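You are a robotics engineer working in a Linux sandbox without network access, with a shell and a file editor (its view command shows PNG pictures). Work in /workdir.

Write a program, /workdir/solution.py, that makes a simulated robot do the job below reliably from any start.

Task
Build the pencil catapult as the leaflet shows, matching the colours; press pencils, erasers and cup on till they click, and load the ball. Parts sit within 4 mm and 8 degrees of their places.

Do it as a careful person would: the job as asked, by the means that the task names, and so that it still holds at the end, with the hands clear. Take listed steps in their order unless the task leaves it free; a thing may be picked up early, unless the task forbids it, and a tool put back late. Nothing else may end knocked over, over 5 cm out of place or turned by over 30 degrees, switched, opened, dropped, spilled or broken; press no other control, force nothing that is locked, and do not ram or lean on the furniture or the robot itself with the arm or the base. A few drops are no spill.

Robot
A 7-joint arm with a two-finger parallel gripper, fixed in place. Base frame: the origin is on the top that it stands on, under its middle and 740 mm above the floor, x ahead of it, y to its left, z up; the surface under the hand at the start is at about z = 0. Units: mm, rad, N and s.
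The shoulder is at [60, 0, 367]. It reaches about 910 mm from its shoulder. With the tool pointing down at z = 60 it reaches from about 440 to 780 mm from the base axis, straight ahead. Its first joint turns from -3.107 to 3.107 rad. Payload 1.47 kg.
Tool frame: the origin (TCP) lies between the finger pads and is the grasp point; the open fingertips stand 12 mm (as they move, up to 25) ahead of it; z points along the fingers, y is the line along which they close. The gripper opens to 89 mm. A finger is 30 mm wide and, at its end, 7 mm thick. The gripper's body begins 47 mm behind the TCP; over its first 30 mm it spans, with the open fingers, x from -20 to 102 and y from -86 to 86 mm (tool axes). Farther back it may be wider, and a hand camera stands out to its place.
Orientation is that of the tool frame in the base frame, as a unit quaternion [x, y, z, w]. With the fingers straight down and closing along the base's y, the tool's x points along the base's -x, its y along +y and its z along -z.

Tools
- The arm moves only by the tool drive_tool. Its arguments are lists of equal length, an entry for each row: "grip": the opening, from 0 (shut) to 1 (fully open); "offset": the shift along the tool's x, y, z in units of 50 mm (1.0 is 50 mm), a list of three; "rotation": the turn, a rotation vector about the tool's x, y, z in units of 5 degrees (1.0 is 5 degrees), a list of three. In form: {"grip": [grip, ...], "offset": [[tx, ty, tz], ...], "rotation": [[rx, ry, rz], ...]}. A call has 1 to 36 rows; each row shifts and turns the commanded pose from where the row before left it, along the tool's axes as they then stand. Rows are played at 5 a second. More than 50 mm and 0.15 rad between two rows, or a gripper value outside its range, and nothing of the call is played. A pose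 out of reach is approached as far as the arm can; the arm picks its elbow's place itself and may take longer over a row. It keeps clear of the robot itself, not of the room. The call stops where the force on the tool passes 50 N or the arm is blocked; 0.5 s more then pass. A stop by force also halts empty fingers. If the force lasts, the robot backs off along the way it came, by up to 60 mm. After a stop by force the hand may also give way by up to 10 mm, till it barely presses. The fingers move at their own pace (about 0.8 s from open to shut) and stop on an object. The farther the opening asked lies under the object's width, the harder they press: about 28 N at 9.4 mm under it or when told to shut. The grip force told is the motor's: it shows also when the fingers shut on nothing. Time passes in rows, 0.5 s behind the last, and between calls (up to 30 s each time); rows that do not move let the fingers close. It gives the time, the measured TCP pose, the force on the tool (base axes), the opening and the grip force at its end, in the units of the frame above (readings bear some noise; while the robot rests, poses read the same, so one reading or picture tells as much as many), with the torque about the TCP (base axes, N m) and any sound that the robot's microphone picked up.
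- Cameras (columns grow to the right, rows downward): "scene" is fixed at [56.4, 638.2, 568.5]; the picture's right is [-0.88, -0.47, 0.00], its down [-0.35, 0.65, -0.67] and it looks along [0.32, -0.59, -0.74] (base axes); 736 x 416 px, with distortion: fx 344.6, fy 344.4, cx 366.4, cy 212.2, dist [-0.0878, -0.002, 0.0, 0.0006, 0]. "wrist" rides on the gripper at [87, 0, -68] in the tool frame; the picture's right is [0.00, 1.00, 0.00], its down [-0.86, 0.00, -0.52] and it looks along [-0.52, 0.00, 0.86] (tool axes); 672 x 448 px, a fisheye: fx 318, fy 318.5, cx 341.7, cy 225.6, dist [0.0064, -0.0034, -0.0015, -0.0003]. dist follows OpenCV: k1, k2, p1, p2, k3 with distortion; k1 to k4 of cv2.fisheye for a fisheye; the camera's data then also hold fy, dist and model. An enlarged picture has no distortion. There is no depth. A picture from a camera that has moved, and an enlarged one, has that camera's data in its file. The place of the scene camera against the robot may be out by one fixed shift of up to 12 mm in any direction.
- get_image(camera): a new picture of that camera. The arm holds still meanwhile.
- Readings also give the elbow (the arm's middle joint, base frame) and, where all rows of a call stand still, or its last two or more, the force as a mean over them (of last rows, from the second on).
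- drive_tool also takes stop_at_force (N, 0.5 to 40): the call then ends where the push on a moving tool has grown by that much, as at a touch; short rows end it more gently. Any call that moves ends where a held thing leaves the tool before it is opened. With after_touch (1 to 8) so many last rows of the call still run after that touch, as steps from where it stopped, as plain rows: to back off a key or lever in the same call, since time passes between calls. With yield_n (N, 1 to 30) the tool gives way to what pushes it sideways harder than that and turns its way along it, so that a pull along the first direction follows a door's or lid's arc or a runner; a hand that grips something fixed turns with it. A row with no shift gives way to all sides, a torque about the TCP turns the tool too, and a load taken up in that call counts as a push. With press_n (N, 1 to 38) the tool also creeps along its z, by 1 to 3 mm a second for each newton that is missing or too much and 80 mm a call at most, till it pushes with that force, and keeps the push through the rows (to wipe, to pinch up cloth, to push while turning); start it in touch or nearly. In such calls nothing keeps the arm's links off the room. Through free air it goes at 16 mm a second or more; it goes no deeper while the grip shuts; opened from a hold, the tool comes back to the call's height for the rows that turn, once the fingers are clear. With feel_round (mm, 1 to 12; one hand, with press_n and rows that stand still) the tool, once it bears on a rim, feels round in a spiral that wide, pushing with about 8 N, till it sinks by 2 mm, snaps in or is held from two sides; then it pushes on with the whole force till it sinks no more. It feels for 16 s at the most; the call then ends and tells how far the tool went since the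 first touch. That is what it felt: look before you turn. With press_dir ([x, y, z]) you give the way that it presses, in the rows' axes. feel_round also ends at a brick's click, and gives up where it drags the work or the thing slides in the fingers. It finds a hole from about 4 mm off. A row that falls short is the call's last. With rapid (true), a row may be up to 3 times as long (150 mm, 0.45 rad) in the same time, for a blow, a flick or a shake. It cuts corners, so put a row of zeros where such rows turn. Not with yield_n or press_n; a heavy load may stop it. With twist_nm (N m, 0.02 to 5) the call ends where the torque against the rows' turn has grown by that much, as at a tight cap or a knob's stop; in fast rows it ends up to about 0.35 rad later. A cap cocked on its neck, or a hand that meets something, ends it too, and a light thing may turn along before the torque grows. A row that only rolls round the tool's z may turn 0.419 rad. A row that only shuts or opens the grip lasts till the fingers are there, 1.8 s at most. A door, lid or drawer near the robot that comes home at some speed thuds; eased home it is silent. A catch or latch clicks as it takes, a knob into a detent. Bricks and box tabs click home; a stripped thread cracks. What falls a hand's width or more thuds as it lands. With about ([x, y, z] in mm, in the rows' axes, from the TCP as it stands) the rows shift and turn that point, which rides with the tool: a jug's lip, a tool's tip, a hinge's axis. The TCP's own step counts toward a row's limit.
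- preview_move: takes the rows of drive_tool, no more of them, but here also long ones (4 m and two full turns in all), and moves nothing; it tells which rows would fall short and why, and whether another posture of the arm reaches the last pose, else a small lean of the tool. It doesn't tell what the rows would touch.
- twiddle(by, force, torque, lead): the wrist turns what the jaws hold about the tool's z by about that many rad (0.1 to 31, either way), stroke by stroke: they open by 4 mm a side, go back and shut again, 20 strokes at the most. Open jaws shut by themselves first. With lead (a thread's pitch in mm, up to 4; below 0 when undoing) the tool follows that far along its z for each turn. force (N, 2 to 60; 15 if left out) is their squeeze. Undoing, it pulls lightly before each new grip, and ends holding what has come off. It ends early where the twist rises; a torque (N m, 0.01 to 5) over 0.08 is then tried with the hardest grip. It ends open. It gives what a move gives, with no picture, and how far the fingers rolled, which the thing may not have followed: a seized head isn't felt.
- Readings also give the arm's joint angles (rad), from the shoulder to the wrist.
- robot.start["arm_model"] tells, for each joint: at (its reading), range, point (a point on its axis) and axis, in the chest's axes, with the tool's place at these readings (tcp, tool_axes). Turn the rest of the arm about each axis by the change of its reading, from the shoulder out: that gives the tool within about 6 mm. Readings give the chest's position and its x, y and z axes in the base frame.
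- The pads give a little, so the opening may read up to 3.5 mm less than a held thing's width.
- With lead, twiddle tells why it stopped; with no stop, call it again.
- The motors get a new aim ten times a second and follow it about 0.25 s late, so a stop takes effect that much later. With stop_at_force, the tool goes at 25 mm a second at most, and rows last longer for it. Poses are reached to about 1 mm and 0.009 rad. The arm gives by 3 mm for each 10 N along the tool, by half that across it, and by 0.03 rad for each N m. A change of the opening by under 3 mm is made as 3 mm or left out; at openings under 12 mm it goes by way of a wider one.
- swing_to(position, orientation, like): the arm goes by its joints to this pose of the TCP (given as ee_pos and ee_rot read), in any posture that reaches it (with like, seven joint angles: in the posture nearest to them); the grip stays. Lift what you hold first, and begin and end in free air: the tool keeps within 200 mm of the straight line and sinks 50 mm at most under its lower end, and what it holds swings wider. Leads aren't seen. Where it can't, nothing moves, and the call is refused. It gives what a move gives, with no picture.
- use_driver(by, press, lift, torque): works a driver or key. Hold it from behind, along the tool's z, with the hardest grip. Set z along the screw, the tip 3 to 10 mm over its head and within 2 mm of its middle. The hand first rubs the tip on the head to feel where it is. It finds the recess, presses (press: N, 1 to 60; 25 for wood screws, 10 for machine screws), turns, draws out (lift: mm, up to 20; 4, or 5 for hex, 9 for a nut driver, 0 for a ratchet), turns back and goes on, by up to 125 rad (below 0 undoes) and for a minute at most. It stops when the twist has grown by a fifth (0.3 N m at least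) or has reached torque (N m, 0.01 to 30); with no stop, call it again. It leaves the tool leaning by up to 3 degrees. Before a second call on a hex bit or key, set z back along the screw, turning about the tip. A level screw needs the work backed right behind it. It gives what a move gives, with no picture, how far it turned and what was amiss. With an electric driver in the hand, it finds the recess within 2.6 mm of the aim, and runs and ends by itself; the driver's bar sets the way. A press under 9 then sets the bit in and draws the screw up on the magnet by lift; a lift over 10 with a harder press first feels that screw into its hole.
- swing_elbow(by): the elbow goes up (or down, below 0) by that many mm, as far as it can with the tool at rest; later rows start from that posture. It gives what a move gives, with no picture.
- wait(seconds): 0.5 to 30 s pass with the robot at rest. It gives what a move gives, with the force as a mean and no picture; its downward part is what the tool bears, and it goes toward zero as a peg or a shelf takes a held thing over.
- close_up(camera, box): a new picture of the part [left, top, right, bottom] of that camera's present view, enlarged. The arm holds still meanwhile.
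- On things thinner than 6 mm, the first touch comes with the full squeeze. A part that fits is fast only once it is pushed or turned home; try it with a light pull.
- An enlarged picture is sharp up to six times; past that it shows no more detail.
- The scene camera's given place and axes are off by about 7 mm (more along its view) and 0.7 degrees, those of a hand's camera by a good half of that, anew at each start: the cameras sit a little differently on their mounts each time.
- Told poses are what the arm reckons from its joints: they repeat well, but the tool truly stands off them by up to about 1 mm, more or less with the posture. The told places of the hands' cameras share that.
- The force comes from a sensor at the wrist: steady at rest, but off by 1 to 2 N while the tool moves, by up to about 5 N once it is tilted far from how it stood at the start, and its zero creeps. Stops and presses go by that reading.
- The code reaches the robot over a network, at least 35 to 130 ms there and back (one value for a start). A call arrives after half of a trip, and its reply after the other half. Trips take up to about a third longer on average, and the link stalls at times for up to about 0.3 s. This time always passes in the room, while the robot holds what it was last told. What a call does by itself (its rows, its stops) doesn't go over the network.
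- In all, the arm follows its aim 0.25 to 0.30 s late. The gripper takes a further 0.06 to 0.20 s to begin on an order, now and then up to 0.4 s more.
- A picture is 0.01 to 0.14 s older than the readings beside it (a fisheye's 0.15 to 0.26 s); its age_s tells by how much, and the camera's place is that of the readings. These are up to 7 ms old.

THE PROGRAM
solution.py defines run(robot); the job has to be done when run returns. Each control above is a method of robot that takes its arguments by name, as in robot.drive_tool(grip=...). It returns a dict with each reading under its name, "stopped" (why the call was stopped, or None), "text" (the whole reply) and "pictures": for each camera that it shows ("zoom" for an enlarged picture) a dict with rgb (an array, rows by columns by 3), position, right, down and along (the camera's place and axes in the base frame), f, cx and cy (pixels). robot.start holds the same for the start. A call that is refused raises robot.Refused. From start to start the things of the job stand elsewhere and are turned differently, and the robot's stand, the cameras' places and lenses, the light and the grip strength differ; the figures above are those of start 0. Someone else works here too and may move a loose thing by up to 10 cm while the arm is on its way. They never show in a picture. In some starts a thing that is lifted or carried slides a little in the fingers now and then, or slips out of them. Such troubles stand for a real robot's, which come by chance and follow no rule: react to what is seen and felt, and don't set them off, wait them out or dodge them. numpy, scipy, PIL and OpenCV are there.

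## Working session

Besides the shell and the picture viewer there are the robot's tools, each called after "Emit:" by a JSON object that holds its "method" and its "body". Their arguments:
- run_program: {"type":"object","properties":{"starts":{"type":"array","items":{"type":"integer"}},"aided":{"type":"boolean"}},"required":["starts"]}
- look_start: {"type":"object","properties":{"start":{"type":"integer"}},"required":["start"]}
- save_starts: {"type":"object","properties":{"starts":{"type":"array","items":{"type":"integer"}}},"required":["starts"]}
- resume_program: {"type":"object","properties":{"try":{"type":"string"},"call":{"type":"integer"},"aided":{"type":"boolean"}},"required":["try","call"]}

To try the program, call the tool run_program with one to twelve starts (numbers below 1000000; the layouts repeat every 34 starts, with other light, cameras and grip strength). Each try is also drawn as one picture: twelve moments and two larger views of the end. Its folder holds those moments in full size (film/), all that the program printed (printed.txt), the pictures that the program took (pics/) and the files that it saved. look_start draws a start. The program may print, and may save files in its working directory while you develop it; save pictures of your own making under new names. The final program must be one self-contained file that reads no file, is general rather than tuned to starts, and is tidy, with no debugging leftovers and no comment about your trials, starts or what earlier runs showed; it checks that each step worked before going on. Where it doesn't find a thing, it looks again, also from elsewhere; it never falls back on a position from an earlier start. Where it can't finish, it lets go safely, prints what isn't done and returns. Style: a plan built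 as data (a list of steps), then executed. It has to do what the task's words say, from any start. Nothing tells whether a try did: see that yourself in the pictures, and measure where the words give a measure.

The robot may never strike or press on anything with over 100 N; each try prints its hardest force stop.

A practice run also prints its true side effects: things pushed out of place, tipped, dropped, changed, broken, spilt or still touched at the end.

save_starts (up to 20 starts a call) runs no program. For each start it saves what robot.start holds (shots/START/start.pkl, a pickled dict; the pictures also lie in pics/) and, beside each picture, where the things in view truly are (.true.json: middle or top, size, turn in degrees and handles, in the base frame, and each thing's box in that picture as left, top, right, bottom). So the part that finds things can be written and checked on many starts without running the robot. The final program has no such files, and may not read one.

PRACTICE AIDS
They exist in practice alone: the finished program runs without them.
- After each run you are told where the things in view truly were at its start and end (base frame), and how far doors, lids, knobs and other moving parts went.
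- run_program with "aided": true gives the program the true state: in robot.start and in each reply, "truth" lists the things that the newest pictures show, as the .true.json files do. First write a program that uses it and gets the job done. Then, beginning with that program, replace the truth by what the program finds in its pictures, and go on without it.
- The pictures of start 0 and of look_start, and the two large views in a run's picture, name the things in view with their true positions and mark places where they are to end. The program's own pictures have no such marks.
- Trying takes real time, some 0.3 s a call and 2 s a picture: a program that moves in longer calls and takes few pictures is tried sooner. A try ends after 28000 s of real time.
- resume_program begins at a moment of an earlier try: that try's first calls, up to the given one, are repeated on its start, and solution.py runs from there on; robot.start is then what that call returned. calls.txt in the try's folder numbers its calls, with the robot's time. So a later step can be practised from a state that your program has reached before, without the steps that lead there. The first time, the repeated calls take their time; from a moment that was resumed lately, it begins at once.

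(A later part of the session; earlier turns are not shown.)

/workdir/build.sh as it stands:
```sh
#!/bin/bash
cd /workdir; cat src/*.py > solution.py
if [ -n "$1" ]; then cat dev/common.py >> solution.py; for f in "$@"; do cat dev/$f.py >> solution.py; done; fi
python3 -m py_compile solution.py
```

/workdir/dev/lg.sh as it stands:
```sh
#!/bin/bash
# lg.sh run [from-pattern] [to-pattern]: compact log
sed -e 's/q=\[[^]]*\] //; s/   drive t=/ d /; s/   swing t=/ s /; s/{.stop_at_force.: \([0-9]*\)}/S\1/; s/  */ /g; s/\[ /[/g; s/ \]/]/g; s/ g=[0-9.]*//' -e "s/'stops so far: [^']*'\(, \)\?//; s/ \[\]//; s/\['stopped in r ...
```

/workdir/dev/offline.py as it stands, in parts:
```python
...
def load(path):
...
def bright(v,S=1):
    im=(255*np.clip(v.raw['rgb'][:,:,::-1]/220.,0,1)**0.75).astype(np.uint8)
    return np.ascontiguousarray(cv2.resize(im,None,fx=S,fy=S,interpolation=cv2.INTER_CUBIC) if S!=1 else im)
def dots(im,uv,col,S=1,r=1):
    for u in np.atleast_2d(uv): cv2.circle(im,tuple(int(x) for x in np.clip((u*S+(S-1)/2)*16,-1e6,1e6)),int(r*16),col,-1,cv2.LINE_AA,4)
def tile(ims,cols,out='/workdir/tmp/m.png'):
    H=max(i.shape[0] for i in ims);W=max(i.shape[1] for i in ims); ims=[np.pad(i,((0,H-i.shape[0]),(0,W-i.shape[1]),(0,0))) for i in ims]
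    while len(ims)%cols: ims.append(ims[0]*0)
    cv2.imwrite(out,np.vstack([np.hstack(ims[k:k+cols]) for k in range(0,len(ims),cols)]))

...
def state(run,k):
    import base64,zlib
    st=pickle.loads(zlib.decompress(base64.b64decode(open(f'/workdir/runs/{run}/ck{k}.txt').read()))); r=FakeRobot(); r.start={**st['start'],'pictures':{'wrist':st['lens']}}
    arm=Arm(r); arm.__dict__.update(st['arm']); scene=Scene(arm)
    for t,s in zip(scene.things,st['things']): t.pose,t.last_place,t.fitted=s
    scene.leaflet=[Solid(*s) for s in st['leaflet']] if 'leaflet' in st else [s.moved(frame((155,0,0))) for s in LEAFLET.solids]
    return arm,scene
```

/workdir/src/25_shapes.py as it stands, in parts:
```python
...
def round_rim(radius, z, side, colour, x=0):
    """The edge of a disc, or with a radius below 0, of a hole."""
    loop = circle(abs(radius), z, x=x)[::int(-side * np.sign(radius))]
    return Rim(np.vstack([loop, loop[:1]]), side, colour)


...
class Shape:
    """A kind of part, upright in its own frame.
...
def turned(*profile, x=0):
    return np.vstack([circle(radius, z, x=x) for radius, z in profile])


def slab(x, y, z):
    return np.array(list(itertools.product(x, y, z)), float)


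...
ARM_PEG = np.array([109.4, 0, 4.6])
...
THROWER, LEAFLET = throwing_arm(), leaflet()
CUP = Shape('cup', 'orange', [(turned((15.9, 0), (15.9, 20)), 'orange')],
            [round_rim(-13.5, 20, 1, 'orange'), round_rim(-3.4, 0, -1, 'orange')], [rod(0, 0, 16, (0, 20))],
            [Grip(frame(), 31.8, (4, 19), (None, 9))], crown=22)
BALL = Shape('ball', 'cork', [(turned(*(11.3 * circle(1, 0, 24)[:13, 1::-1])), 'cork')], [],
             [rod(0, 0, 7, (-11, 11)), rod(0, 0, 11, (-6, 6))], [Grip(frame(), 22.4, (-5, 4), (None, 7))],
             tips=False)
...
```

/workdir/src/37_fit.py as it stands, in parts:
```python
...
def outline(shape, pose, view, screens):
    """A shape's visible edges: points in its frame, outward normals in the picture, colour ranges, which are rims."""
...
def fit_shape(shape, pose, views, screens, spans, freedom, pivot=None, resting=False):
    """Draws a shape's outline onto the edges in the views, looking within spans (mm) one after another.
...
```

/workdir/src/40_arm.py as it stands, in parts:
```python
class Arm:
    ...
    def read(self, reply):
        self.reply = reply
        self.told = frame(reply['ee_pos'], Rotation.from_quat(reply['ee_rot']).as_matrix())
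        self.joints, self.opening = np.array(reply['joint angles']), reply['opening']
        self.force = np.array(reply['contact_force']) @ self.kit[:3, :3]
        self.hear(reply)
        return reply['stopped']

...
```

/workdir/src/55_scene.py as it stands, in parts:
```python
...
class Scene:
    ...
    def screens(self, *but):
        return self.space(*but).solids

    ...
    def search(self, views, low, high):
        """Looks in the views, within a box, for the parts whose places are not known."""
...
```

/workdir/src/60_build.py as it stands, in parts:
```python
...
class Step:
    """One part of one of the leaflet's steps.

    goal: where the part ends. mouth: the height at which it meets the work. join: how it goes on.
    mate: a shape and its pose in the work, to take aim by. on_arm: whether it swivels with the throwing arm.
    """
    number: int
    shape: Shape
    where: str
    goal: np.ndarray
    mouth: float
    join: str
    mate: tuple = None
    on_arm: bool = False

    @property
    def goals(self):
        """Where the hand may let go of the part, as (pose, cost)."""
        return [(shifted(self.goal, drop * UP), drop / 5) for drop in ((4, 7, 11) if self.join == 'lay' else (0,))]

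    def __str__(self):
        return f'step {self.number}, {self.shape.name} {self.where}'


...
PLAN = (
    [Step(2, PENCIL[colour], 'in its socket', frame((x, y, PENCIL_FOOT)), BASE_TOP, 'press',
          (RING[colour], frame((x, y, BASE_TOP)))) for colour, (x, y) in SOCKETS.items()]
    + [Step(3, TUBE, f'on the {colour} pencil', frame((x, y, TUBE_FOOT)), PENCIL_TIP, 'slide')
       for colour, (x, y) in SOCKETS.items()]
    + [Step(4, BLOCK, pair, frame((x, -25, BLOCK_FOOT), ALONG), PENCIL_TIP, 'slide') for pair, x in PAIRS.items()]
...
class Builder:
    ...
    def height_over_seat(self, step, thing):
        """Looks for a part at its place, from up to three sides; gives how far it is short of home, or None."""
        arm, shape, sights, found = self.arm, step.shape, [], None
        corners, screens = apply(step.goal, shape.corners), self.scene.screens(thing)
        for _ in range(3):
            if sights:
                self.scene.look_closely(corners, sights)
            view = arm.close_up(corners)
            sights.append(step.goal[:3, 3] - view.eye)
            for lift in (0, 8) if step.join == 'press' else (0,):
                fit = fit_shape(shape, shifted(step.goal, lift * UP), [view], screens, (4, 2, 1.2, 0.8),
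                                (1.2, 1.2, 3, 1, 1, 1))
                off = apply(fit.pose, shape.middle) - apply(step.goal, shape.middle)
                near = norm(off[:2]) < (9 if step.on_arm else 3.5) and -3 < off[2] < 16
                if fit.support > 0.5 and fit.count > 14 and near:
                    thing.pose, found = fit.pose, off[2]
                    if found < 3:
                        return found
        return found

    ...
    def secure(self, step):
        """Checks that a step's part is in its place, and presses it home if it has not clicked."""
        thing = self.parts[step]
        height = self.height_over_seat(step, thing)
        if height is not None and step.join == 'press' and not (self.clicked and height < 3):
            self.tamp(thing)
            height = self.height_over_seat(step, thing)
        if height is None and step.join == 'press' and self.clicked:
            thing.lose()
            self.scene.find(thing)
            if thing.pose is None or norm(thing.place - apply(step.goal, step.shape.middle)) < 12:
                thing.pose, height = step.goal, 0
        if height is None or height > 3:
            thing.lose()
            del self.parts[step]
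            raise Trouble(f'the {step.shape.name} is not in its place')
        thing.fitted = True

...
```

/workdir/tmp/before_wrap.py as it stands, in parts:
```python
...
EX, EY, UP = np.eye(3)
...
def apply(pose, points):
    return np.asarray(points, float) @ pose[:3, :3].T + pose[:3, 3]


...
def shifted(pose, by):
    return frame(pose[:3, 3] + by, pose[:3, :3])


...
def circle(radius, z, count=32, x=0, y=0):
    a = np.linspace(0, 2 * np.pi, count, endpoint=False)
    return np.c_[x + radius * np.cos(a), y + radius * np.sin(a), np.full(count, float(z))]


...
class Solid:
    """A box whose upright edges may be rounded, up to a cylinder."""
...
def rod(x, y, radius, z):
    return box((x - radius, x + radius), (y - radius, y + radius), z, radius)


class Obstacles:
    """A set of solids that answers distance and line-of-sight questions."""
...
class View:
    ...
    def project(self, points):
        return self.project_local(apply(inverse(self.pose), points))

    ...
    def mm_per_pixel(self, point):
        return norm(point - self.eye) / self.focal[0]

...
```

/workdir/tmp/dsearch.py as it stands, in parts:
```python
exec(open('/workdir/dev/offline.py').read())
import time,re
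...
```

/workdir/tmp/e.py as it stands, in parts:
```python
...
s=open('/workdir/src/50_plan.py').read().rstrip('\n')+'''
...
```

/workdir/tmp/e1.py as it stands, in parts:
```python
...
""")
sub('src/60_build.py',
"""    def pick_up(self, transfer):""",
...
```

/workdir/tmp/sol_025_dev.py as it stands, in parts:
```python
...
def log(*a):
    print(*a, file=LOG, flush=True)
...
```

```bash
cd /workdir && for d in runs/031_start* runs/029_start*; do echo -n "${d#runs/} "; grep "height_over_seat cup" $d/log.txt | sed 's/.*sup=\([0-9.]*\).*at/\1/; s/  */ /g' | tr '\n' ' '; awk '/^## step 9/{f=1} f&&/stop_at_force.: 6/{l=$0} END{print ""}' $d/log.txt; done; W=150 dev/lg.sh 031_start71 "step 8" "step 9" | grep -v "^ s " | tail -16
```

```text
031_start71 0.75 [-2.01 86.19 79.19] 0.73 [-1.88 86.2 79.35] 0.86 [-0.95 86.96 84.05] 
031_start74 0.96 [ 3.35 86.02 82.88] 0.96 [ 3.3 85.93 82.77] 0.96 [ 2.14 85.91 83.02] 0.94 [ 1.95 85.46 82.9 ] 
031_start78 0.98 [ 1.38 86.76 82.6 ] 0.98 [ 1.34 86.73 82.48] 0.96 [ 0.76 86.52 82.89] 
031_start79 0.85 [ 1.07 84.97 83.2 ] 0.86 [ 1.17 85.03 82.74] 0.97 [ 1.01 85.1 82.78] 
031_start80 0.98 [ 0.71 86.45 83.4 ] 0.97 [ 0.57 86.4 83.35] 0.94 [ 1.45 85.92 83.13] 
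031_start81 0.97 [ 0.32 86.15 82.62] 0.97 [ 0.28 86.27 82.72] 0.97 [ 0.14 86.57 82.26] 
031_start82 0.96 [ 0.21 84.62 82.33] 0.96 [-0.08 84.73 82.22] 1.00 [ 0.52 84.43 83.16] 
031_start83 1.00 [ 0.01 85.72 82.31] 1.00 [ 0.26 85.68 82.16] 0.95 [ 0.52 85.71 82.38] 
031_start84 1.00 [ 1.24 85.12 82.55] 1.00 [ 1.19 85.14 82.63] 0.98 [ 0.74 85.4 82.88] 
031_start85 0.92 [ 2.4 86.06 82.67] 0.93 [ 2.6 86.2 82.79] 0.97 [ 0.02 86.15 82.6 ] 0.90 [ 0.48 86.33 82.85] 
031_start86 0.99 [ 0.01 85.4 82.47] 0.99 [-0. 85.39 82.52] 0.98 [ 0.26 85.28 83.46] 
031_start87 0.97 [ 2.36 86.46 82.8 ] 0.97 [ 2.51 86.61 82.98] 0.97 [ 1. 85.77 82.71] 0.81 [-0.69 84.37 78.66] 0.88 [ 1.2 85.95 83.7 ] 
029_start12 0.96 [ 0.53 86.18 82.39] 0.97 [ 0.59 86.15 82.41] 0.93 [ 0.57 86.04 82.08] 
029_start20 0.98 [ 0.36 86.49 82.71] 0.98 [ 0.42 86.53 82.74] 0.99 [ 0.14 86.64 83.5 ] 
029_start21 0.99 [ 1.9 85.22 82.1 ] 0.98 [ 1.82 85.22 82.09] 0.96 [ 1.84 85.33 82.33] 
029_start22 0.99 [ 0.33 85.89 82.48] 0.99 [ 0.37 85.95 82.58] 0.95 [ 1.21 85.45 82.75] 
029_start23 0.98 [ 1.64 86.71 82.53] 0.99 [ 1.71 86.68 82.5 ] 0.94 [ 1.16 86.5 82.36] 
029_start28 0.97 [-0.62 86.1 82.46] 0.97 [-0.39 86.29 82.62] 0.93 [ 0.02 85.9 82.64] 
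029_start39 0.97 [ 0.24 86.22 82.98] 0.97 [ 0.07 86.06 82.94] 0.95 [ 0.21 86.04 83.15] 
 fit#92 measure_hold cup v[143] sup=0.89/0.89 n=68 d=[-0.22 0.46 0.08] [0. 0.11 0.] at [0.39 83.92 139.29]
 fit#93 measure_hold cup v[143] sup=0.79/0.79 n=71 d=[-0.48 0.1 1.05] [-0.15 -4.29 0.] at [-0.83 83.16 138.38]
 fit#94 sight throwing arm v[144] sup=0.49/0.49 n=33 d=[0.69 0.32 -0.] [-0. 0. -0.04] at [0.61 -24.68 77.3]
 d 899.3 [-0. 84.8 152.8] F=[0.1 -0.2 -0.3] op=30.7 
 d 901.5 S6 [0.1 84.6 120.8] F=[0.4 -0.4 -0.1] op=30.7 
 d 902.8 S4 [-0.2 84.9 113.1] F=[0.1 -0.4 1.1] op=30.7 STOP
 d 904.0 [0.5 85.4 113.1] F=[-0.7 -1.1 6.8] op=30.7 
 d 905.1 [0.8 85.9 112.8] F=[-1.8 -4. 15.6] op=30.7 
 d 906.3 [0.9 85.7 111.6] F=[-2.3 -2.1 17.4] op=30.7 ['heard: snap']
 d 907.1 [0.7 85.4 111.7] F=[-0.7 -1.3 3.4] op=30.7 
 d 907.9 [0.9 85.9 112.3] F=[0.4 -0.3 -1.2] op=30.7 
 d 909.0 [1.1 86.2 112.5] F=[0.2 -0.5 -0.1] op=40.0 
 d 910.4 [1.3 86.4 170.6] F=[0.5 -0.1 -0.7] op=40.0 
 fit#95 height_over_seat cup v[145] sup=0.75/0.75 n=86 d=[-1.83 1.91 -2.71] [-0.7 1.06 0.] at [-2.01 86.19 79.19]
 fit#96 height_over_seat cup v[146] sup=0.73/0.73 n=86 d=[-1.7 1.92 -2.55] [-0.68 1.01 0.] at [-1.88 86.2 79.35]
== checkpoint 18 call 656 t=911.6
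```

```bash
cd /workdir && cat > tmp/cupstat.py <<'E'
import re,glob,numpy as np
np.set_printoptions(precision=1,suppress=True)
vec=lambda s: np.array(list(map(float,s.split())))
R=[]
for d in sorted(glob.glob('runs/031_start*')+glob.glob('runs/029_start*')+glob.glob('runs/025_start*')):
    L=open(d+'/log.txt').read().split('## step 8')[1].split('## step 9')[0].split('\n')
    i=[k for k,l in enumerate(L) if 'sight throwing' in l][0]
    m=re.search(r'sup=([\d.]+).*?d=\[([^]]*)\]',L[i]); 
    D=[]
    for l in L[i+1:]:
        if 'fit#' in l: break
        g=re.search(r'drive t=[\d.]+ .*?\[([^]]*)\].*?F=\[([^]]*)\].*?op=([\d.]+)',re.sub(r'q=\[[^]]*\]','',l))
        if g: D.append((vec(g.group(1)),vec(g.group(2)),float(g.group(3)),'snap' in l))
    held=[x for x in D if x[2]<33]
    c=[re.search(r'at \[([^]]*)\]',l).group(1) for l in L if 'height_over_seat cup' in l][0]
    print(d[5:],m.group(1),vec(m.group(2))[:2],'moved',(held[-1][0]-held[1][0])[:2],'n',len(held),'Fmax',max(x[1][2] for x in held),'cup',vec(c))
    R.append(np.r_[vec(m.group(2))[:2],(held[-1][0]-held[1][0])[:2],vec(c)])
print(np.median(R,0),np.std(R,0))
E
python3 tmp/cupstat.py
```

```text
025_start12 0.52 [0.5 0.3] moved [1.2 2.1] n 8 Fmax 16.4 cup [ 1.5 86.2 82.2]
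025_start19 0.55 [ 0.5 -0.2] moved [1.2 1.3] n 8 Fmax 18.9 cup [ 1.2 85.7 82.7]
025_start36 0.58 [0.5 1.9] moved [1. 2.] n 8 Fmax 15.9 cup [ 1.6 87.6 82.7]
025_start38 0.53 [0.6 0.1] moved [1.3 1.3] n 7 Fmax 16.0 cup [ 1.6 86.8 82.3]
025_start39 0.62 [0.1 0.9] moved [1.3 1.4] n 9 Fmax 15.3 cup [ 1.1 86.5 83.2]
025_start44 0.59 [1.4 0.4] moved [2.4 0.4] n 10 Fmax 15.9 cup [ 4.1 85.6 83. ]
025_start47 0.52 [-0.3  0.2] moved [0.5 2. ] n 8 Fmax 15.3 cup [ 0.6 85.7 83.4]
025_start48 0.42 [0.3 0. ] moved [0.2 1.1] n 8 Fmax 15.3 cup [ 1.  86.2 81.8]
025_start49 0.60 [0.2 0.5] moved [0.  0.7] n 9 Fmax 18.6 cup [ 0.2 85.3 82.6]
025_start50 0.50 [1.8 0.2] moved [0.4 1.4] n 12 Fmax 17.3 cup [ 0.7 86.1 82.5]
025_start51 0.67 [0. 0.] moved [0.1 0.7] n 9 Fmax 13.6 cup [ 0.1 85.1 83.8]
025_start52 0.49 [0.4 0. ] moved [-0.3  0.4] n 8 Fmax 16.2 cup [ 0.8 84.3 81.8]
029_start12 0.56 [0.1 0.1] moved [0.4 2. ] n 9 Fmax 17.4 cup [ 0.5 86.2 82.4]
029_start20 0.71 [-0.1  1.6] moved [0.4 1. ] n 10 Fmax 18.9 cup [ 0.4 86.5 82.7]
029_start21 0.60 [0.6 1.2] moved [ 0.4 -0.1] n 9 Fmax 17.1 cup [ 1.9 85.2 82.1]
029_start22 0.70 [-0. -0.] moved [0.2 0.9] n 8 Fmax 17.1 cup [ 0.3 85.9 82.5]
029_start23 0.59 [-0.   1.4] moved [1.  0.6] n 11 Fmax 15.5 cup [ 1.6 86.7 82.5]
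029_start28 0.69 [-0.2  0.4] moved [-0.9  0.7] n 6 Fmax 10.8 cup [-0.6 86.1 82.5]
029_start39 0.61 [0.2 1.5] moved [0.  0.7] n 8 Fmax 16.1 cup [ 0.2 86.2 83. ]
031_start71 0.49 [0.7 0.3] moved [0.8 1.3] n 8 Fmax 17.4 cup [-2.  86.2 79.2]Traceback (most recent call last):
  File "/workdir/tmp/cupstat.py", line 13, in <module>
    if g: D.append((vec(g.group(1)),vec(g.group(2)),float(g.group(3)),'snap' in l))
                    ~~~^^^^^^^^^^^^
  File "/workdir/tmp/cupstat.py", line 3, in <lambda>
    vec=lambda s: np.array(list(map(float,s.split())))
                           ~~~~^^^^^^^^^^^^^^^^^^^^^^
ValueError: could not convert string to float: '-0.006918305015271258,'
```

```bash
cd /workdir && export OMP_NUM_THREADS=1 && cat > tmp/peg.py <<'E'
exec(open('/workdir/dev/offline.py').read())
ims=[]; res=[]
PEG=Shape('peg','cork',[(turned((3.1,11.3),(3.1,11.4),x=ARM_PEG[0]),'wood')],[],[rod(ARM_PEG[0],0,3.1,(4.6,11.4))],[],1)
for run in sys.argv[1:]:
    arm,views,d=load('/workdir/runs/'+run)
    f=[f for f in d['fits'] if f['who']=='sight' and f['shape']=='throwing arm'][0]; v=views[f['views'][0]]
    scr=Obstacles([Solid(*s) for s in f['screens']])
    pose=f['start']; pts,nor,*rng=outline(THROWER,pose,v,scr); im=bright(v); mid=v.project(apply(pose,np.array([[113,0,6.]])))[0]; S=420/(38/v.mm_per_pixel(apply(pose,ARM_PEG)))
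    M=np.array([[S,0,210-mid[0]*S],[0,S,210-mid[1]*S]]); im=cv2.warpAffine(im,M,(420,420),flags=cv2.INTER_CUBIC)
    dots(im,v.project(apply(pose,pts))*S+M[:,2],(0,0,255),r=1.5); dots(im,v.project(apply(pose,circle(3.1,4.6,12,ARM_PEG[0])))*S+M[:,2],(255,0,0),r=1.2)
    cv2.putText(im,run+' '+str((f['pose']-pose)[:2,3].round(1)),(4,14),0,0.5,(0,0,0),1); ims.append(im)
tile(ims,4)
E
python3 tmp/peg.py 029_start{12,20,22,23,28,39} 031_start{71,74}
```

```text
(no output)
```

View /workdir/tmp/m.png

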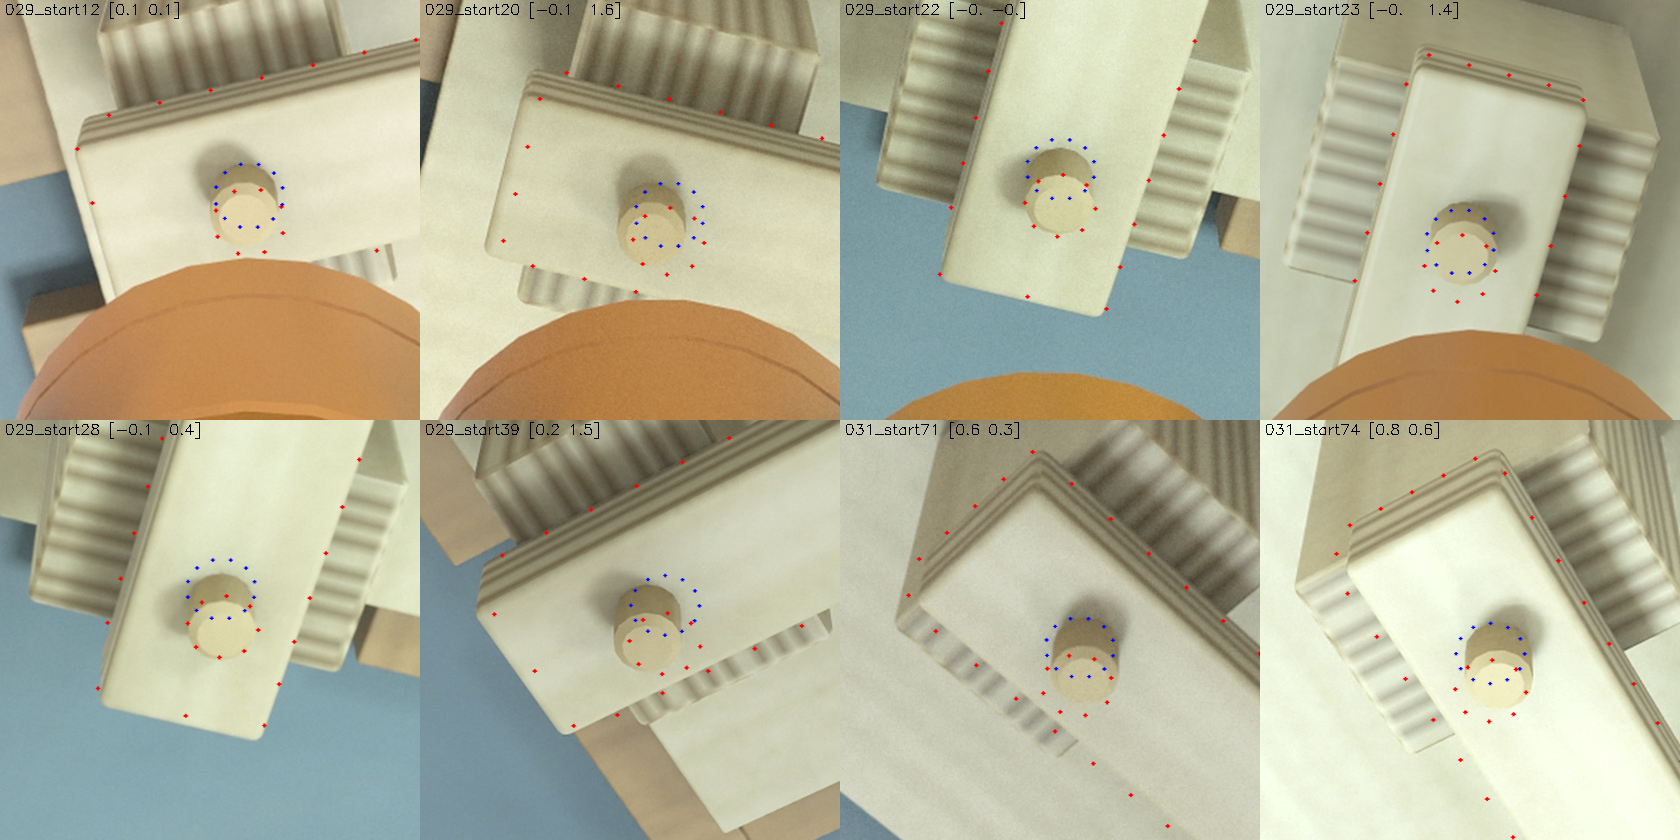

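```bash
cd /workdir && export OMP_NUM_THREADS=1 && cat > tmp/peg2.py <<'E'
exec(open('/workdir/dev/offline.py').read())
D=[]
for run in sorted(glob.glob('/workdir/runs/029_start*')+glob.glob('/workdir/runs/031_start*')+glob.glob('/workdir/runs/025_start*')):
    arm,views,d=load(run)
    f=[f for f in d['fits'] if f['who']=='sight' and f['shape']=='throwing arm'][0]; v=views[f['views'][0]]
    L=open(run+'/log.txt').read(); import re
    c=np.array(list(map(float,re.search(r'height_over_seat cup.*at \[([^]]*)\]',L).group(1).split())))
    D.append((f,v,Obstacles([Solid(*s) for s in f['screens']]),c))
def model(px,top,end,r=3.1,beamtop=4.6):
    beam,hub=((-74.6,end),(-8,8),(-4.2,beamtop)),((-8.7,8.7),(-22.8,22.8),(-6.1,6.1))
    return replace(THROWER,hulls=[(slab(*beam),'wood')]+THROWER.hulls[1:],rims=[THROWER.rims[0],round_rim(r,top,1,'cork',px)])
for px,top,end,r in ((109.4,11.4,123.3,3.1),(109.4,10.3,123.3,3.1),(110.1,10.3,123.9,3.1),(110.1,10.3,124.3,3.1),(110.1,9.8,124,3.1),(110.1,10.8,124,3.1),(110.4,10.3,124.3,3.1),(110.1,10.3,124,2.6)):
    R=[]
    for f,v,scr,c in D:
        g=fit_shape(model(px,top,end,r),f['start'],[v],scr,f['spans'],f['freedom'],f['pivot']); p=apply(g.pose,np.array([px,0,4.6]))
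        R.append([g.support,*p[:2],*(p-c)[:2]])
    R=np.array(R); print(px,top,end,r,R.mean(0),R.std(0),(R[:,0]<=0.5).sum())
E
python3 tmp/peg2.py
```

```text
109.4 11.4 123.3 3.1 [ 0.56  0.23 84.86 -0.74 -1.08] [0.08 0.61 0.59 1.14 0.64] 6
109.4 10.3 123.3 3.1 [ 0.6   0.31 84.8  -0.66 -1.14] [0.09 0.63 0.61 0.96 0.66] 6
110.1 10.3 123.9 3.1 [ 0.6   0.23 84.96 -0.74 -0.98] [0.09 0.63 0.57 1.14 0.73] 5
110.1 10.3 124.3 3.1 [ 0.58  0.2  84.86 -0.77 -1.08] [0.09 0.69 0.6  1.15 0.74] 6
110.1 9.8 124 3.1 [ 0.59  0.21 84.85 -0.76 -1.09] [0.1  0.65 0.67 1.06 0.81] 6
110.1 10.8 124 3.1 [ 0.59  0.23 84.98 -0.74 -0.96] [0.09 0.61 0.53 1.14 0.72] 5
110.4 10.3 124.3 3.1 [ 0.59  0.2  85.02 -0.77 -0.92] [0.1  0.71 0.62 1.16 0.79] 6
110.1 10.3 124 2.6 [ 0.58  0.2  84.76 -0.77 -1.18] [0.08 0.63 0.6  1.13 0.85] 5
```

```bash
cd /workdir && python3 - <<'E'
import re,glob,numpy as np,collections
np.set_printoptions(precision=2,suppress=True)
S=collections.defaultdict(list); seat=dict(pencil=14.2,tube=28.7,block=64.3,arm=77.3,keeper=81.8,eraser=92.3,cup=81.9,ball=102.7)
for d in glob.glob('runs/031_start*')+glob.glob('runs/029_start*')+glob.glob('runs/025_start*'):
    for m in re.finditer(r'height_over_seat (?:\w+ )?(\w+) v\S+ sup=([\d.]+)\S+ n=(\d+) d=\[([^]]*)\].*at \[([^]]*)\]',open(d+'/log.txt').read()):
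        S[m.group(1)].append((float(m.group(2)),int(m.group(3)),float(m.group(5).split()[2])-seat[m.group(1)],np.hypot(*map(float,m.group(4).split()[:2]))))
for k,v in S.items():
    v=np.array(v); ok=(v[:,0]>0.5)&(v[:,1]>14); print(k,len(v),'rejected',(~ok).sum(),'sup',np.percentile(v[ok,0],[5,50]),'dz',np.percentile(v[ok,2],[0,2,50,98,100]),'xy',np.percentile(v[ok,3],[50,100]))
E
```

```text
pencil 124 rejected 0 sup [0.79 0.89] dz [-2.07 -1.89  0.2   1.5   1.8 ] xy [0.9  1.64]
tube 124 rejected 0 sup [0.85 0.96] dz [-0.94 -0.59  0.4   1.02  1.44] xy [0.55 1.43]
block 62 rejected 0 sup [0.57 0.64] dz [-1.31 -1.21 -0.72 -0.11 -0.05] xy [0.76 1.84]
arm 31 rejected 0 sup [0.71 0.74] dz [-2.44 -2.35 -0.55  0.01  0.05] xy [0.49 1.71]
keeper 62 rejected 0 sup [0.89 0.96] dz [-0.48 -0.35  0.48  1.23  1.36] xy [0.5  1.22]
eraser 124 rejected 0 sup [0.98 1.  ] dz [-1.03 -0.5   0.31  0.93  1.16] xy [0.5  1.95]
cup 98 rejected 0 sup [0.85 0.97] dz [-3.24 -2.56  0.74  1.89  2.15] xy [1.86 4.25]
ball 34 rejected 0 sup [0.83 0.95] dz [-1.88 -1.76  1.28  3.27  3.57] xy [1.49 3.53]
```

```bash
cd /workdir && export OMP_NUM_THREADS=1 && cat > tmp/cupfit.py <<'E'
exec(open('/workdir/dev/offline.py').read())
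D=[]
for run in sorted(glob.glob('/workdir/runs/029_start*')+glob.glob('/workdir/runs/031_start*')+glob.glob('/workdir/runs/025_start*')):
    arm,views,d=load(run)
    for f in d['fits']:
        if f['who']=='height_over_seat' and f['shape'] in('cup','ball'): D.append((f,views[f['views'][0]],Obstacles([Solid(*s) for s in f['screens']])))
for name,shape,goal in (('cup',CUP,PLAN[17].goal),('ball',BALL,PLAN[18].goal)):
  for sh,spans,fr in (((0,0,0),(4,2,1.2,0.8),(1.2,1.2,3,1,1,1)),((0,0,0),(4,2,1.2,0.8),(2.5,2.5,3,1,1,1)),((0,1,0.6),(4,2,1.2,0.8),(1.2,1.2,3,1,1,1)),((0,1,0.6),(4,2,1.2,0.8),(2,2,2,1,1,1)),((0,0,0),(6,4,2,1.2,0.8),(2.5,2.5,2,1,1,1))):
    R=[]
    for f,v,scr in D:
        if f['shape']==name:
            g=fit_shape(shape,shifted(goal,np.array(sh,float)),[v],scr,spans,fr); R.append([g.support,*(g.pose-goal)[:3,3]])
    R=np.array(R); print(name,sh,spans,fr,'sup',np.percentile(R[:,0],[0,5,50]),'dz',np.percentile(R[:,3],[0,2,50,98,100]),'dy',np.percentile(R[:,2],[0,50,100]))
E
python3 tmp/cupfit.py
```

```text
cup (0, 0, 0) (4, 2, 1.2, 0.8) (1.2, 1.2, 3, 1, 1, 1) sup [0.72 0.83 0.97] dz [-3.26 -2.76  0.74  1.84  2.16] dy [-1.11  1.54  3.2 ]
cup (0, 0, 0) (4, 2, 1.2, 0.8) (2.5, 2.5, 3, 1, 1, 1) sup [0.7  0.85 0.97] dz [-3.46 -3.14  0.85  1.77  1.96] dy [-0.85  1.66  3.23]
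cup (0, 1, 0.6) (4, 2, 1.2, 0.8) (1.2, 1.2, 3, 1, 1, 1) sup [0.68 0.84 0.97] dz [-2.76 -2.22  0.82  1.9   2.26] dy [-0.51  1.67  3.21]
cup (0, 1, 0.6) (4, 2, 1.2, 0.8) (2, 2, 2, 1, 1, 1) sup [0.7  0.85 0.97] dz [-2.16 -1.75  0.88  1.78  1.96] dy [-0.37  1.69  3.22]
cup (0, 0, 0) (6, 4, 2, 1.2, 0.8) (2.5, 2.5, 2, 1, 1, 1) sup [0.72 0.86 0.97] dz [-2.7  -2.37  0.81  1.68  1.92] dy [-0.37  1.69  3.23]
ball (0, 0, 0) (4, 2, 1.2, 0.8) (1.2, 1.2, 3, 1, 1, 1) sup [0.57 0.82 0.96] dz [-1.89 -1.77  1.13  3.26  3.55] dy [-1.5   0.69  3.41]
ball (0, 0, 0) (4, 2, 1.2, 0.8) (2.5, 2.5, 3, 1, 1, 1) sup [0.55 0.83 0.95] dz [-0.3  -0.18  1.04  3.09  3.45] dy [-1.54  1.01  3.44]
ball (0, 1, 0.6) (4, 2, 1.2, 0.8) (1.2, 1.2, 3, 1, 1, 1) sup [0.67 0.82 0.95] dz [-1.09 -0.98  1.29  3.34  3.69] dy [-1.17  0.98  4.5 ]
ball (0, 1, 0.6) (4, 2, 1.2, 0.8) (2, 2, 2, 1, 1, 1) sup [0.66 0.83 0.95] dz [-0.02  0.08  1.28  2.73  3.06] dy [-1.45  1.19  4.42]
ball (0, 0, 0) (6, 4, 2, 1.2, 0.8) (2.5, 2.5, 2, 1, 1, 1) sup [0.67 0.83 0.96] dz [-0.21 -0.15  0.94  2.5   2.81] dy [-1.71  0.96  4.35]
```

```bash
cd /workdir && export OMP_NUM_THREADS=1 && python3 - <<'E'
p='src/60_build.py'; s=open(p).read()
def sub(a,b):
    global s
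    assert s.count(a)==1,a; s=s.replace(a,b)
sub('''    def __str__(self):
        return f'step''','''    @property
    def leeway(self):
        """How far over its goal the part may be seen, and still be home."""
        return 6 if self.join == 'lay' else 3

    def __str__(self):
        return f'step''')
sub('''                fit = fit_shape(shape, shifted(step.goal, lift * UP), [view], screens, (4, 2, 1.2, 0.8),
                                (1.2, 1.2, 3, 1, 1, 1))
''','''                fit = fit_shape(shape, shifted(step.goal, lift * UP), [view], screens, (4, 2, 1.2, 0.8), freedom)
''')
sub('''        corners, screens = apply(step.goal, shape.corners), self.scene.screens(thing)
''','''        corners, screens = apply(step.goal, shape.corners), self.scene.screens(thing)
        freedom = (2.5, 2.5, 2, 1, 1, 1) if step.on_arm else (1.2, 1.2, 3, 1, 1, 1)
''')
sub("                    if found < 3:","                    if found < step.leeway:")
sub("not (self.clicked and height < 3):","not (self.clicked and height < step.leeway):")
sub("if height is None or height > 3:","if height is None or height > step.leeway:")
open(p,'w').write(s)
E
(python3 dev/mc.py 0 90 > tmp/mc1.txt 2>&1 & python3 dev/mc.py 90 180 > tmp/mc2.txt 2>&1; wait); cat tmp/mc1.txt tmp/mc2.txt | cut -d' ' -f1,2 | sort | uniq -c; grep -h "FAIL\|SHOVE" tmp/mc1.txt tmp/mc2.txt
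```

```text
Still running in the background as job /tmp/bash_jobs.1000/3a3cce66704b (pid 11043).
```

```bash
cd /workdir && wc -l tmp/mc1.txt tmp/mc2.txt; grep -h "FAIL\|SHOVE" tmp/mc1.txt tmp/mc2.txt | sed 's/  */ /g'
```

```text
   68 tmp/mc1.txt
   53 tmp/mc2.txt
  121 total
FAIL 0 32 021_start9 red eraser [-19. -10. 46.] z[0. 0. 1.] x[ 1. -0.2 0. ] SHOVE None 7s 145s
FAIL 0 40 023_start15 throwing arm [-38. -73. 35.] z[-0. -0. -1.] x[ 0.9 -0.5 0. ] SHOVE None 3s 10s
FAIL 0 44 021_start0 keeper [-8. -2. 32.] z[0. 0. 1.] x[ 0.6 -0.8 0. ] SHOVE None 2s 15s
FAIL 0 50 021_start11 green eraser [ 5. 40. 36.] z[-0.6 -0.8 0. ] x[-0. -0. -1.] SHOVE None 8s 154s
FAIL 2 67 021_start11 green eraser [28. 35. 36.] z[-0.9 0.4 0. ] x[-0. 0. -1.] SHOVE (array([-29., 0., 0.]), array([-0.2, -0.3, -0.9])) 5s SHOVE (array([29., 0., 0.]), array([ 0.8, -0.5, -0.3])) 6s SHOVE (array([-29., 0., 0.]), array([-0.2, -0.3, -0.9])) 7s 374s
FAIL 0 90 023_start13 keeper [-36. -25. 32.] z[0. 0. 1.] x[0.7 0.7 0. ] SHOVE None 1s 11s
FAIL 0 91 023_start15 blue eraser [ 10. -48. 36.] z[ 0.8 -0.6 0. ] x[ 0. -0. -1.] SHOVE None 7s 159s
ok 2 92 023_start16 block [ 2. -42. 37.] z[-0. -0. -1.] x[ 0.6 -0.8 0. ] SHOVE (array([ -0., -29., 0.]), array([ 0., 0., -1.])) 1s 45s
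FAIL 0 96 021_start1 yellow eraser [-76. -62. 19.] z[-0.4 -0.9 0. ] x[-0. -0. -1.] SHOVE None 3s 136s
FAIL 0 99 021_start8 ball [15. 46. 39.] z[0. 0. 1.] x[1. 0. 0.] SHOVE None 11s 35s
FAIL 0 101 021_start11 tube [ 97. -213. 20.] z[ 0.9 -0.5 0. ] x[ 0. -0. -1.] SHOVE None 2s 144s
FAIL 1 106 023_start10 throwing arm [-55. 66. 35.] z[ 0. -0. -1.] x[0.6 0.8 0. ] SHOVE (array([-50., 21., 0.]), array([ 0., 0., -1.])) 1s SHOVE None 0s 11s
FAIL 0 122 023_start5 red eraser [-13. -19. 36.] z[-1. -0. 0.] x[-0. -0. -1.] SHOVE None 7s 173s
FAIL 0 134 021_start9 green eraser [ 24. -11. 36.] z[ 0.3 -1. 0. ] x[ 0. -0. -1.] SHOVE None 4s 112s
FAIL 0 137 023_start3 block [-24. -38. 39.] z[-0.2 -1. -0. ] x[-1. 0.2 0. ] SHOVE None 2s 33s
```

```bash
cd /workdir && sleep 120; wc -l tmp/mc1.txt tmp/mc2.txt; grep -h "FAIL\|SHOVE" tmp/mc1.txt tmp/mc2.txt | sed 's/  */ /g' | awk '$3>67&&$3<90||$3>137'; cat src/30_hand.py | sed -n 1,60p
```

```text
   89 tmp/mc1.txt
   80 tmp/mc2.txt
  169 total
FAIL 0 69 023_start3 green pencil [ 55. -171. 16.] z[ 0.4 -0.9 0. ] x[ 0. -0. -1.] SHOVE None 1s 53s
FAIL 0 76 023_start17 throwing arm [-20. 50. 35.] z[ 0. 0. -1.] x[-0.4 0.9 0. ] SHOVE None 1s 7s
FAIL 0 78 021_start0 blue eraser [ 12. -37. 36.] z[-0.9 -0.4 0. ] x[-0. -0. -1.] SHOVE None 6s 184s
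FAIL 0 85 023_start2 blue eraser [ 16. -55. 46.] z[0. 0. 1.] x[ 0.3 -1. 0. ] SHOVE None 7s 148s
ok 1 88 023_start5 block [ 1. 40. 37.] z[0. 0. 1.] x[0.7 0.7 0. ] SHOVE (array([29., 0., 0.]), array([ 0., 0., -1.])) 1s 44s
FAIL 0 143 023_start16 cup [11. 49. 44.] z[ 0.7 -0.7 0. ] x[ 0. -0. -1.] SHOVE None 7s 42s
FAIL 1 159 023_start15 red eraser [-37. 28. 36.] z[-0.7 0.7 0. ] x[-0. 0. -1.] SHOVE (array([29., 0., 0.]), array([ 0.5, -0.8, -0.3])) 5s SHOVE None 7s 341s
ok 2 163 021_start0 block [ 20. -131. 22.] z[ 0. -1. -0.] x[-1. -0. 0.] SHOVE (array([54., 0., 0.]), array([ 0., 0., -1.])) 2s 40s
ok 1 164 021_start1 throwing arm [ 10. -25. 35.] z[0. 0. 1.] x[ 1. -0.2 0. ] SHOVE (array([ 27., -11., 0.]), array([ 0., 0., -1.])) 0s 6s
FAIL 0 167 021_start8 green eraser [-2. 51. 46.] z[0. 0. 1.] x[-0.7 0.7 0. ] SHOVE None 8s 129s
ok 1 169 021_start11 cup [34. 90. 44.] z[0.3 1. 0. ] x[ 0. 0. -1.] SHOVE (array([ 0., 54., 0.]), array([-0.2, -0.3, -0.9])) 1s 22s
# ------------------------------------------------------------------------- the hand and the arm

FULL_OPENING, PAD_HALF_WIDTH = 89, 15.5
HAND_BODY = [box((-22, 22), (-52, 52), (-75, -46), rounding=10), box((-32, 32), (-52, 52), (-125, -75), rounding=15),
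             box((-38, 38), (-47, 47), (-158, -125), rounding=25), box((-39, 39), (-54, 39), (-190, -158), rounding=35),
             box((-59, -30), (-17, 17), (-123, -84)),
             box((-16, 16), (-15, 15), (-28, 1)).moved(frame((87, 0, -68), turn(EY, -31))),
             box((-80, -16), (-7, 7), (-28, -15)).moved(frame((87, 0, -68), turn(EY, -31)))]


def fingertip(opening):
    """How far the fingertips stand ahead of the TCP."""
    return np.sqrt(55 ** 2 - (opening / 2 - 9) ** 2) - 30


def fingers(opening):
    """Pads, finger bones, knuckles and links."""
    y, tip, wide = opening / 2, fingertip(opening), (-PAD_HALF_WIDTH, PAD_HALF_WIDTH)
    link = np.interp(opening, (0, 16, 89), (53, 60, 86))
    pieces = [(wide, (y, y + 7), (tip - 40, tip)), ((-10, 10), (y + 7, y + 13.5), (tip - 40, tip - 11)),
              ((-15, 15), (y, y + 20), (tip - 56, tip - 40)), ((-15, 15), (y, y + 34), (-50, tip - 56)),
              ((-9, 9), (y + 20, link), (-75, tip - 62))]
    return [box(x, np.multiply(side, across), z) for x, across, z in pieces for side in (1, -1)]


class Hand:
    """The hand's shape at a given opening."""

    @staticmethod
    @functools.cache
    def clusters(opening):
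        """Surface points, in clusters, with the margin that each has to keep."""
        groups = ((fingers(opening)[:4], 4, 0), (fingers(opening)[4:], 7, 2),
                  (HAND_BODY[:5], 10, 3), (HAND_BODY[5:], 10, 4))
        return [(np.vstack([s.skin(spacing) for s in solids]), margin) for solids, spacing, margin in groups]

    @staticmethod
    @functools.cache
    def screen(opening):
        return Obstacles(s.grown(0.6) for s in fingers(opening) + HAND_BODY[:1])

    @classmethod
    def clearance(cls, obstacles, pose, opening):
        least = np.inf
        for points, margin in cls.clusters(round(opening)):
            least = min(least, obstacles.clearance(apply(pose, points), margin))
            if least < 0:
                break
        return least


class Kinematics:
    """Forward and inverse kinematics in the robot's base frame, for many postures at once."""
    LINK_RADII = np.array([55, 52, 55, 50, 48, 48, 48, 50, 46, 46, 44, 42.])
    SHOULDER = ((60, 80), (120, 35))

    def __init__(self, start):
        model, chest = start['arm_model'], np.array(start['chest position'])
        self.at, self.range = np.array(model['at']), np.array(model['range'])
        self.axis, self.point = unit(model['axis']), np.array(model['point']) + chest
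```

```bash
cd /workdir && pkill -f dev/mc.py; awk 'length>120{print FILENAME": "FNR}' src/*.py; ./build.sh && cp solution.py bak/solution032.py && rm -rf bak/src032 && cp -r src bak/src032 && python3 -m pyflakes solution.py 2>&1 | head
```

```text
python3.13: No module named pyflakes
```

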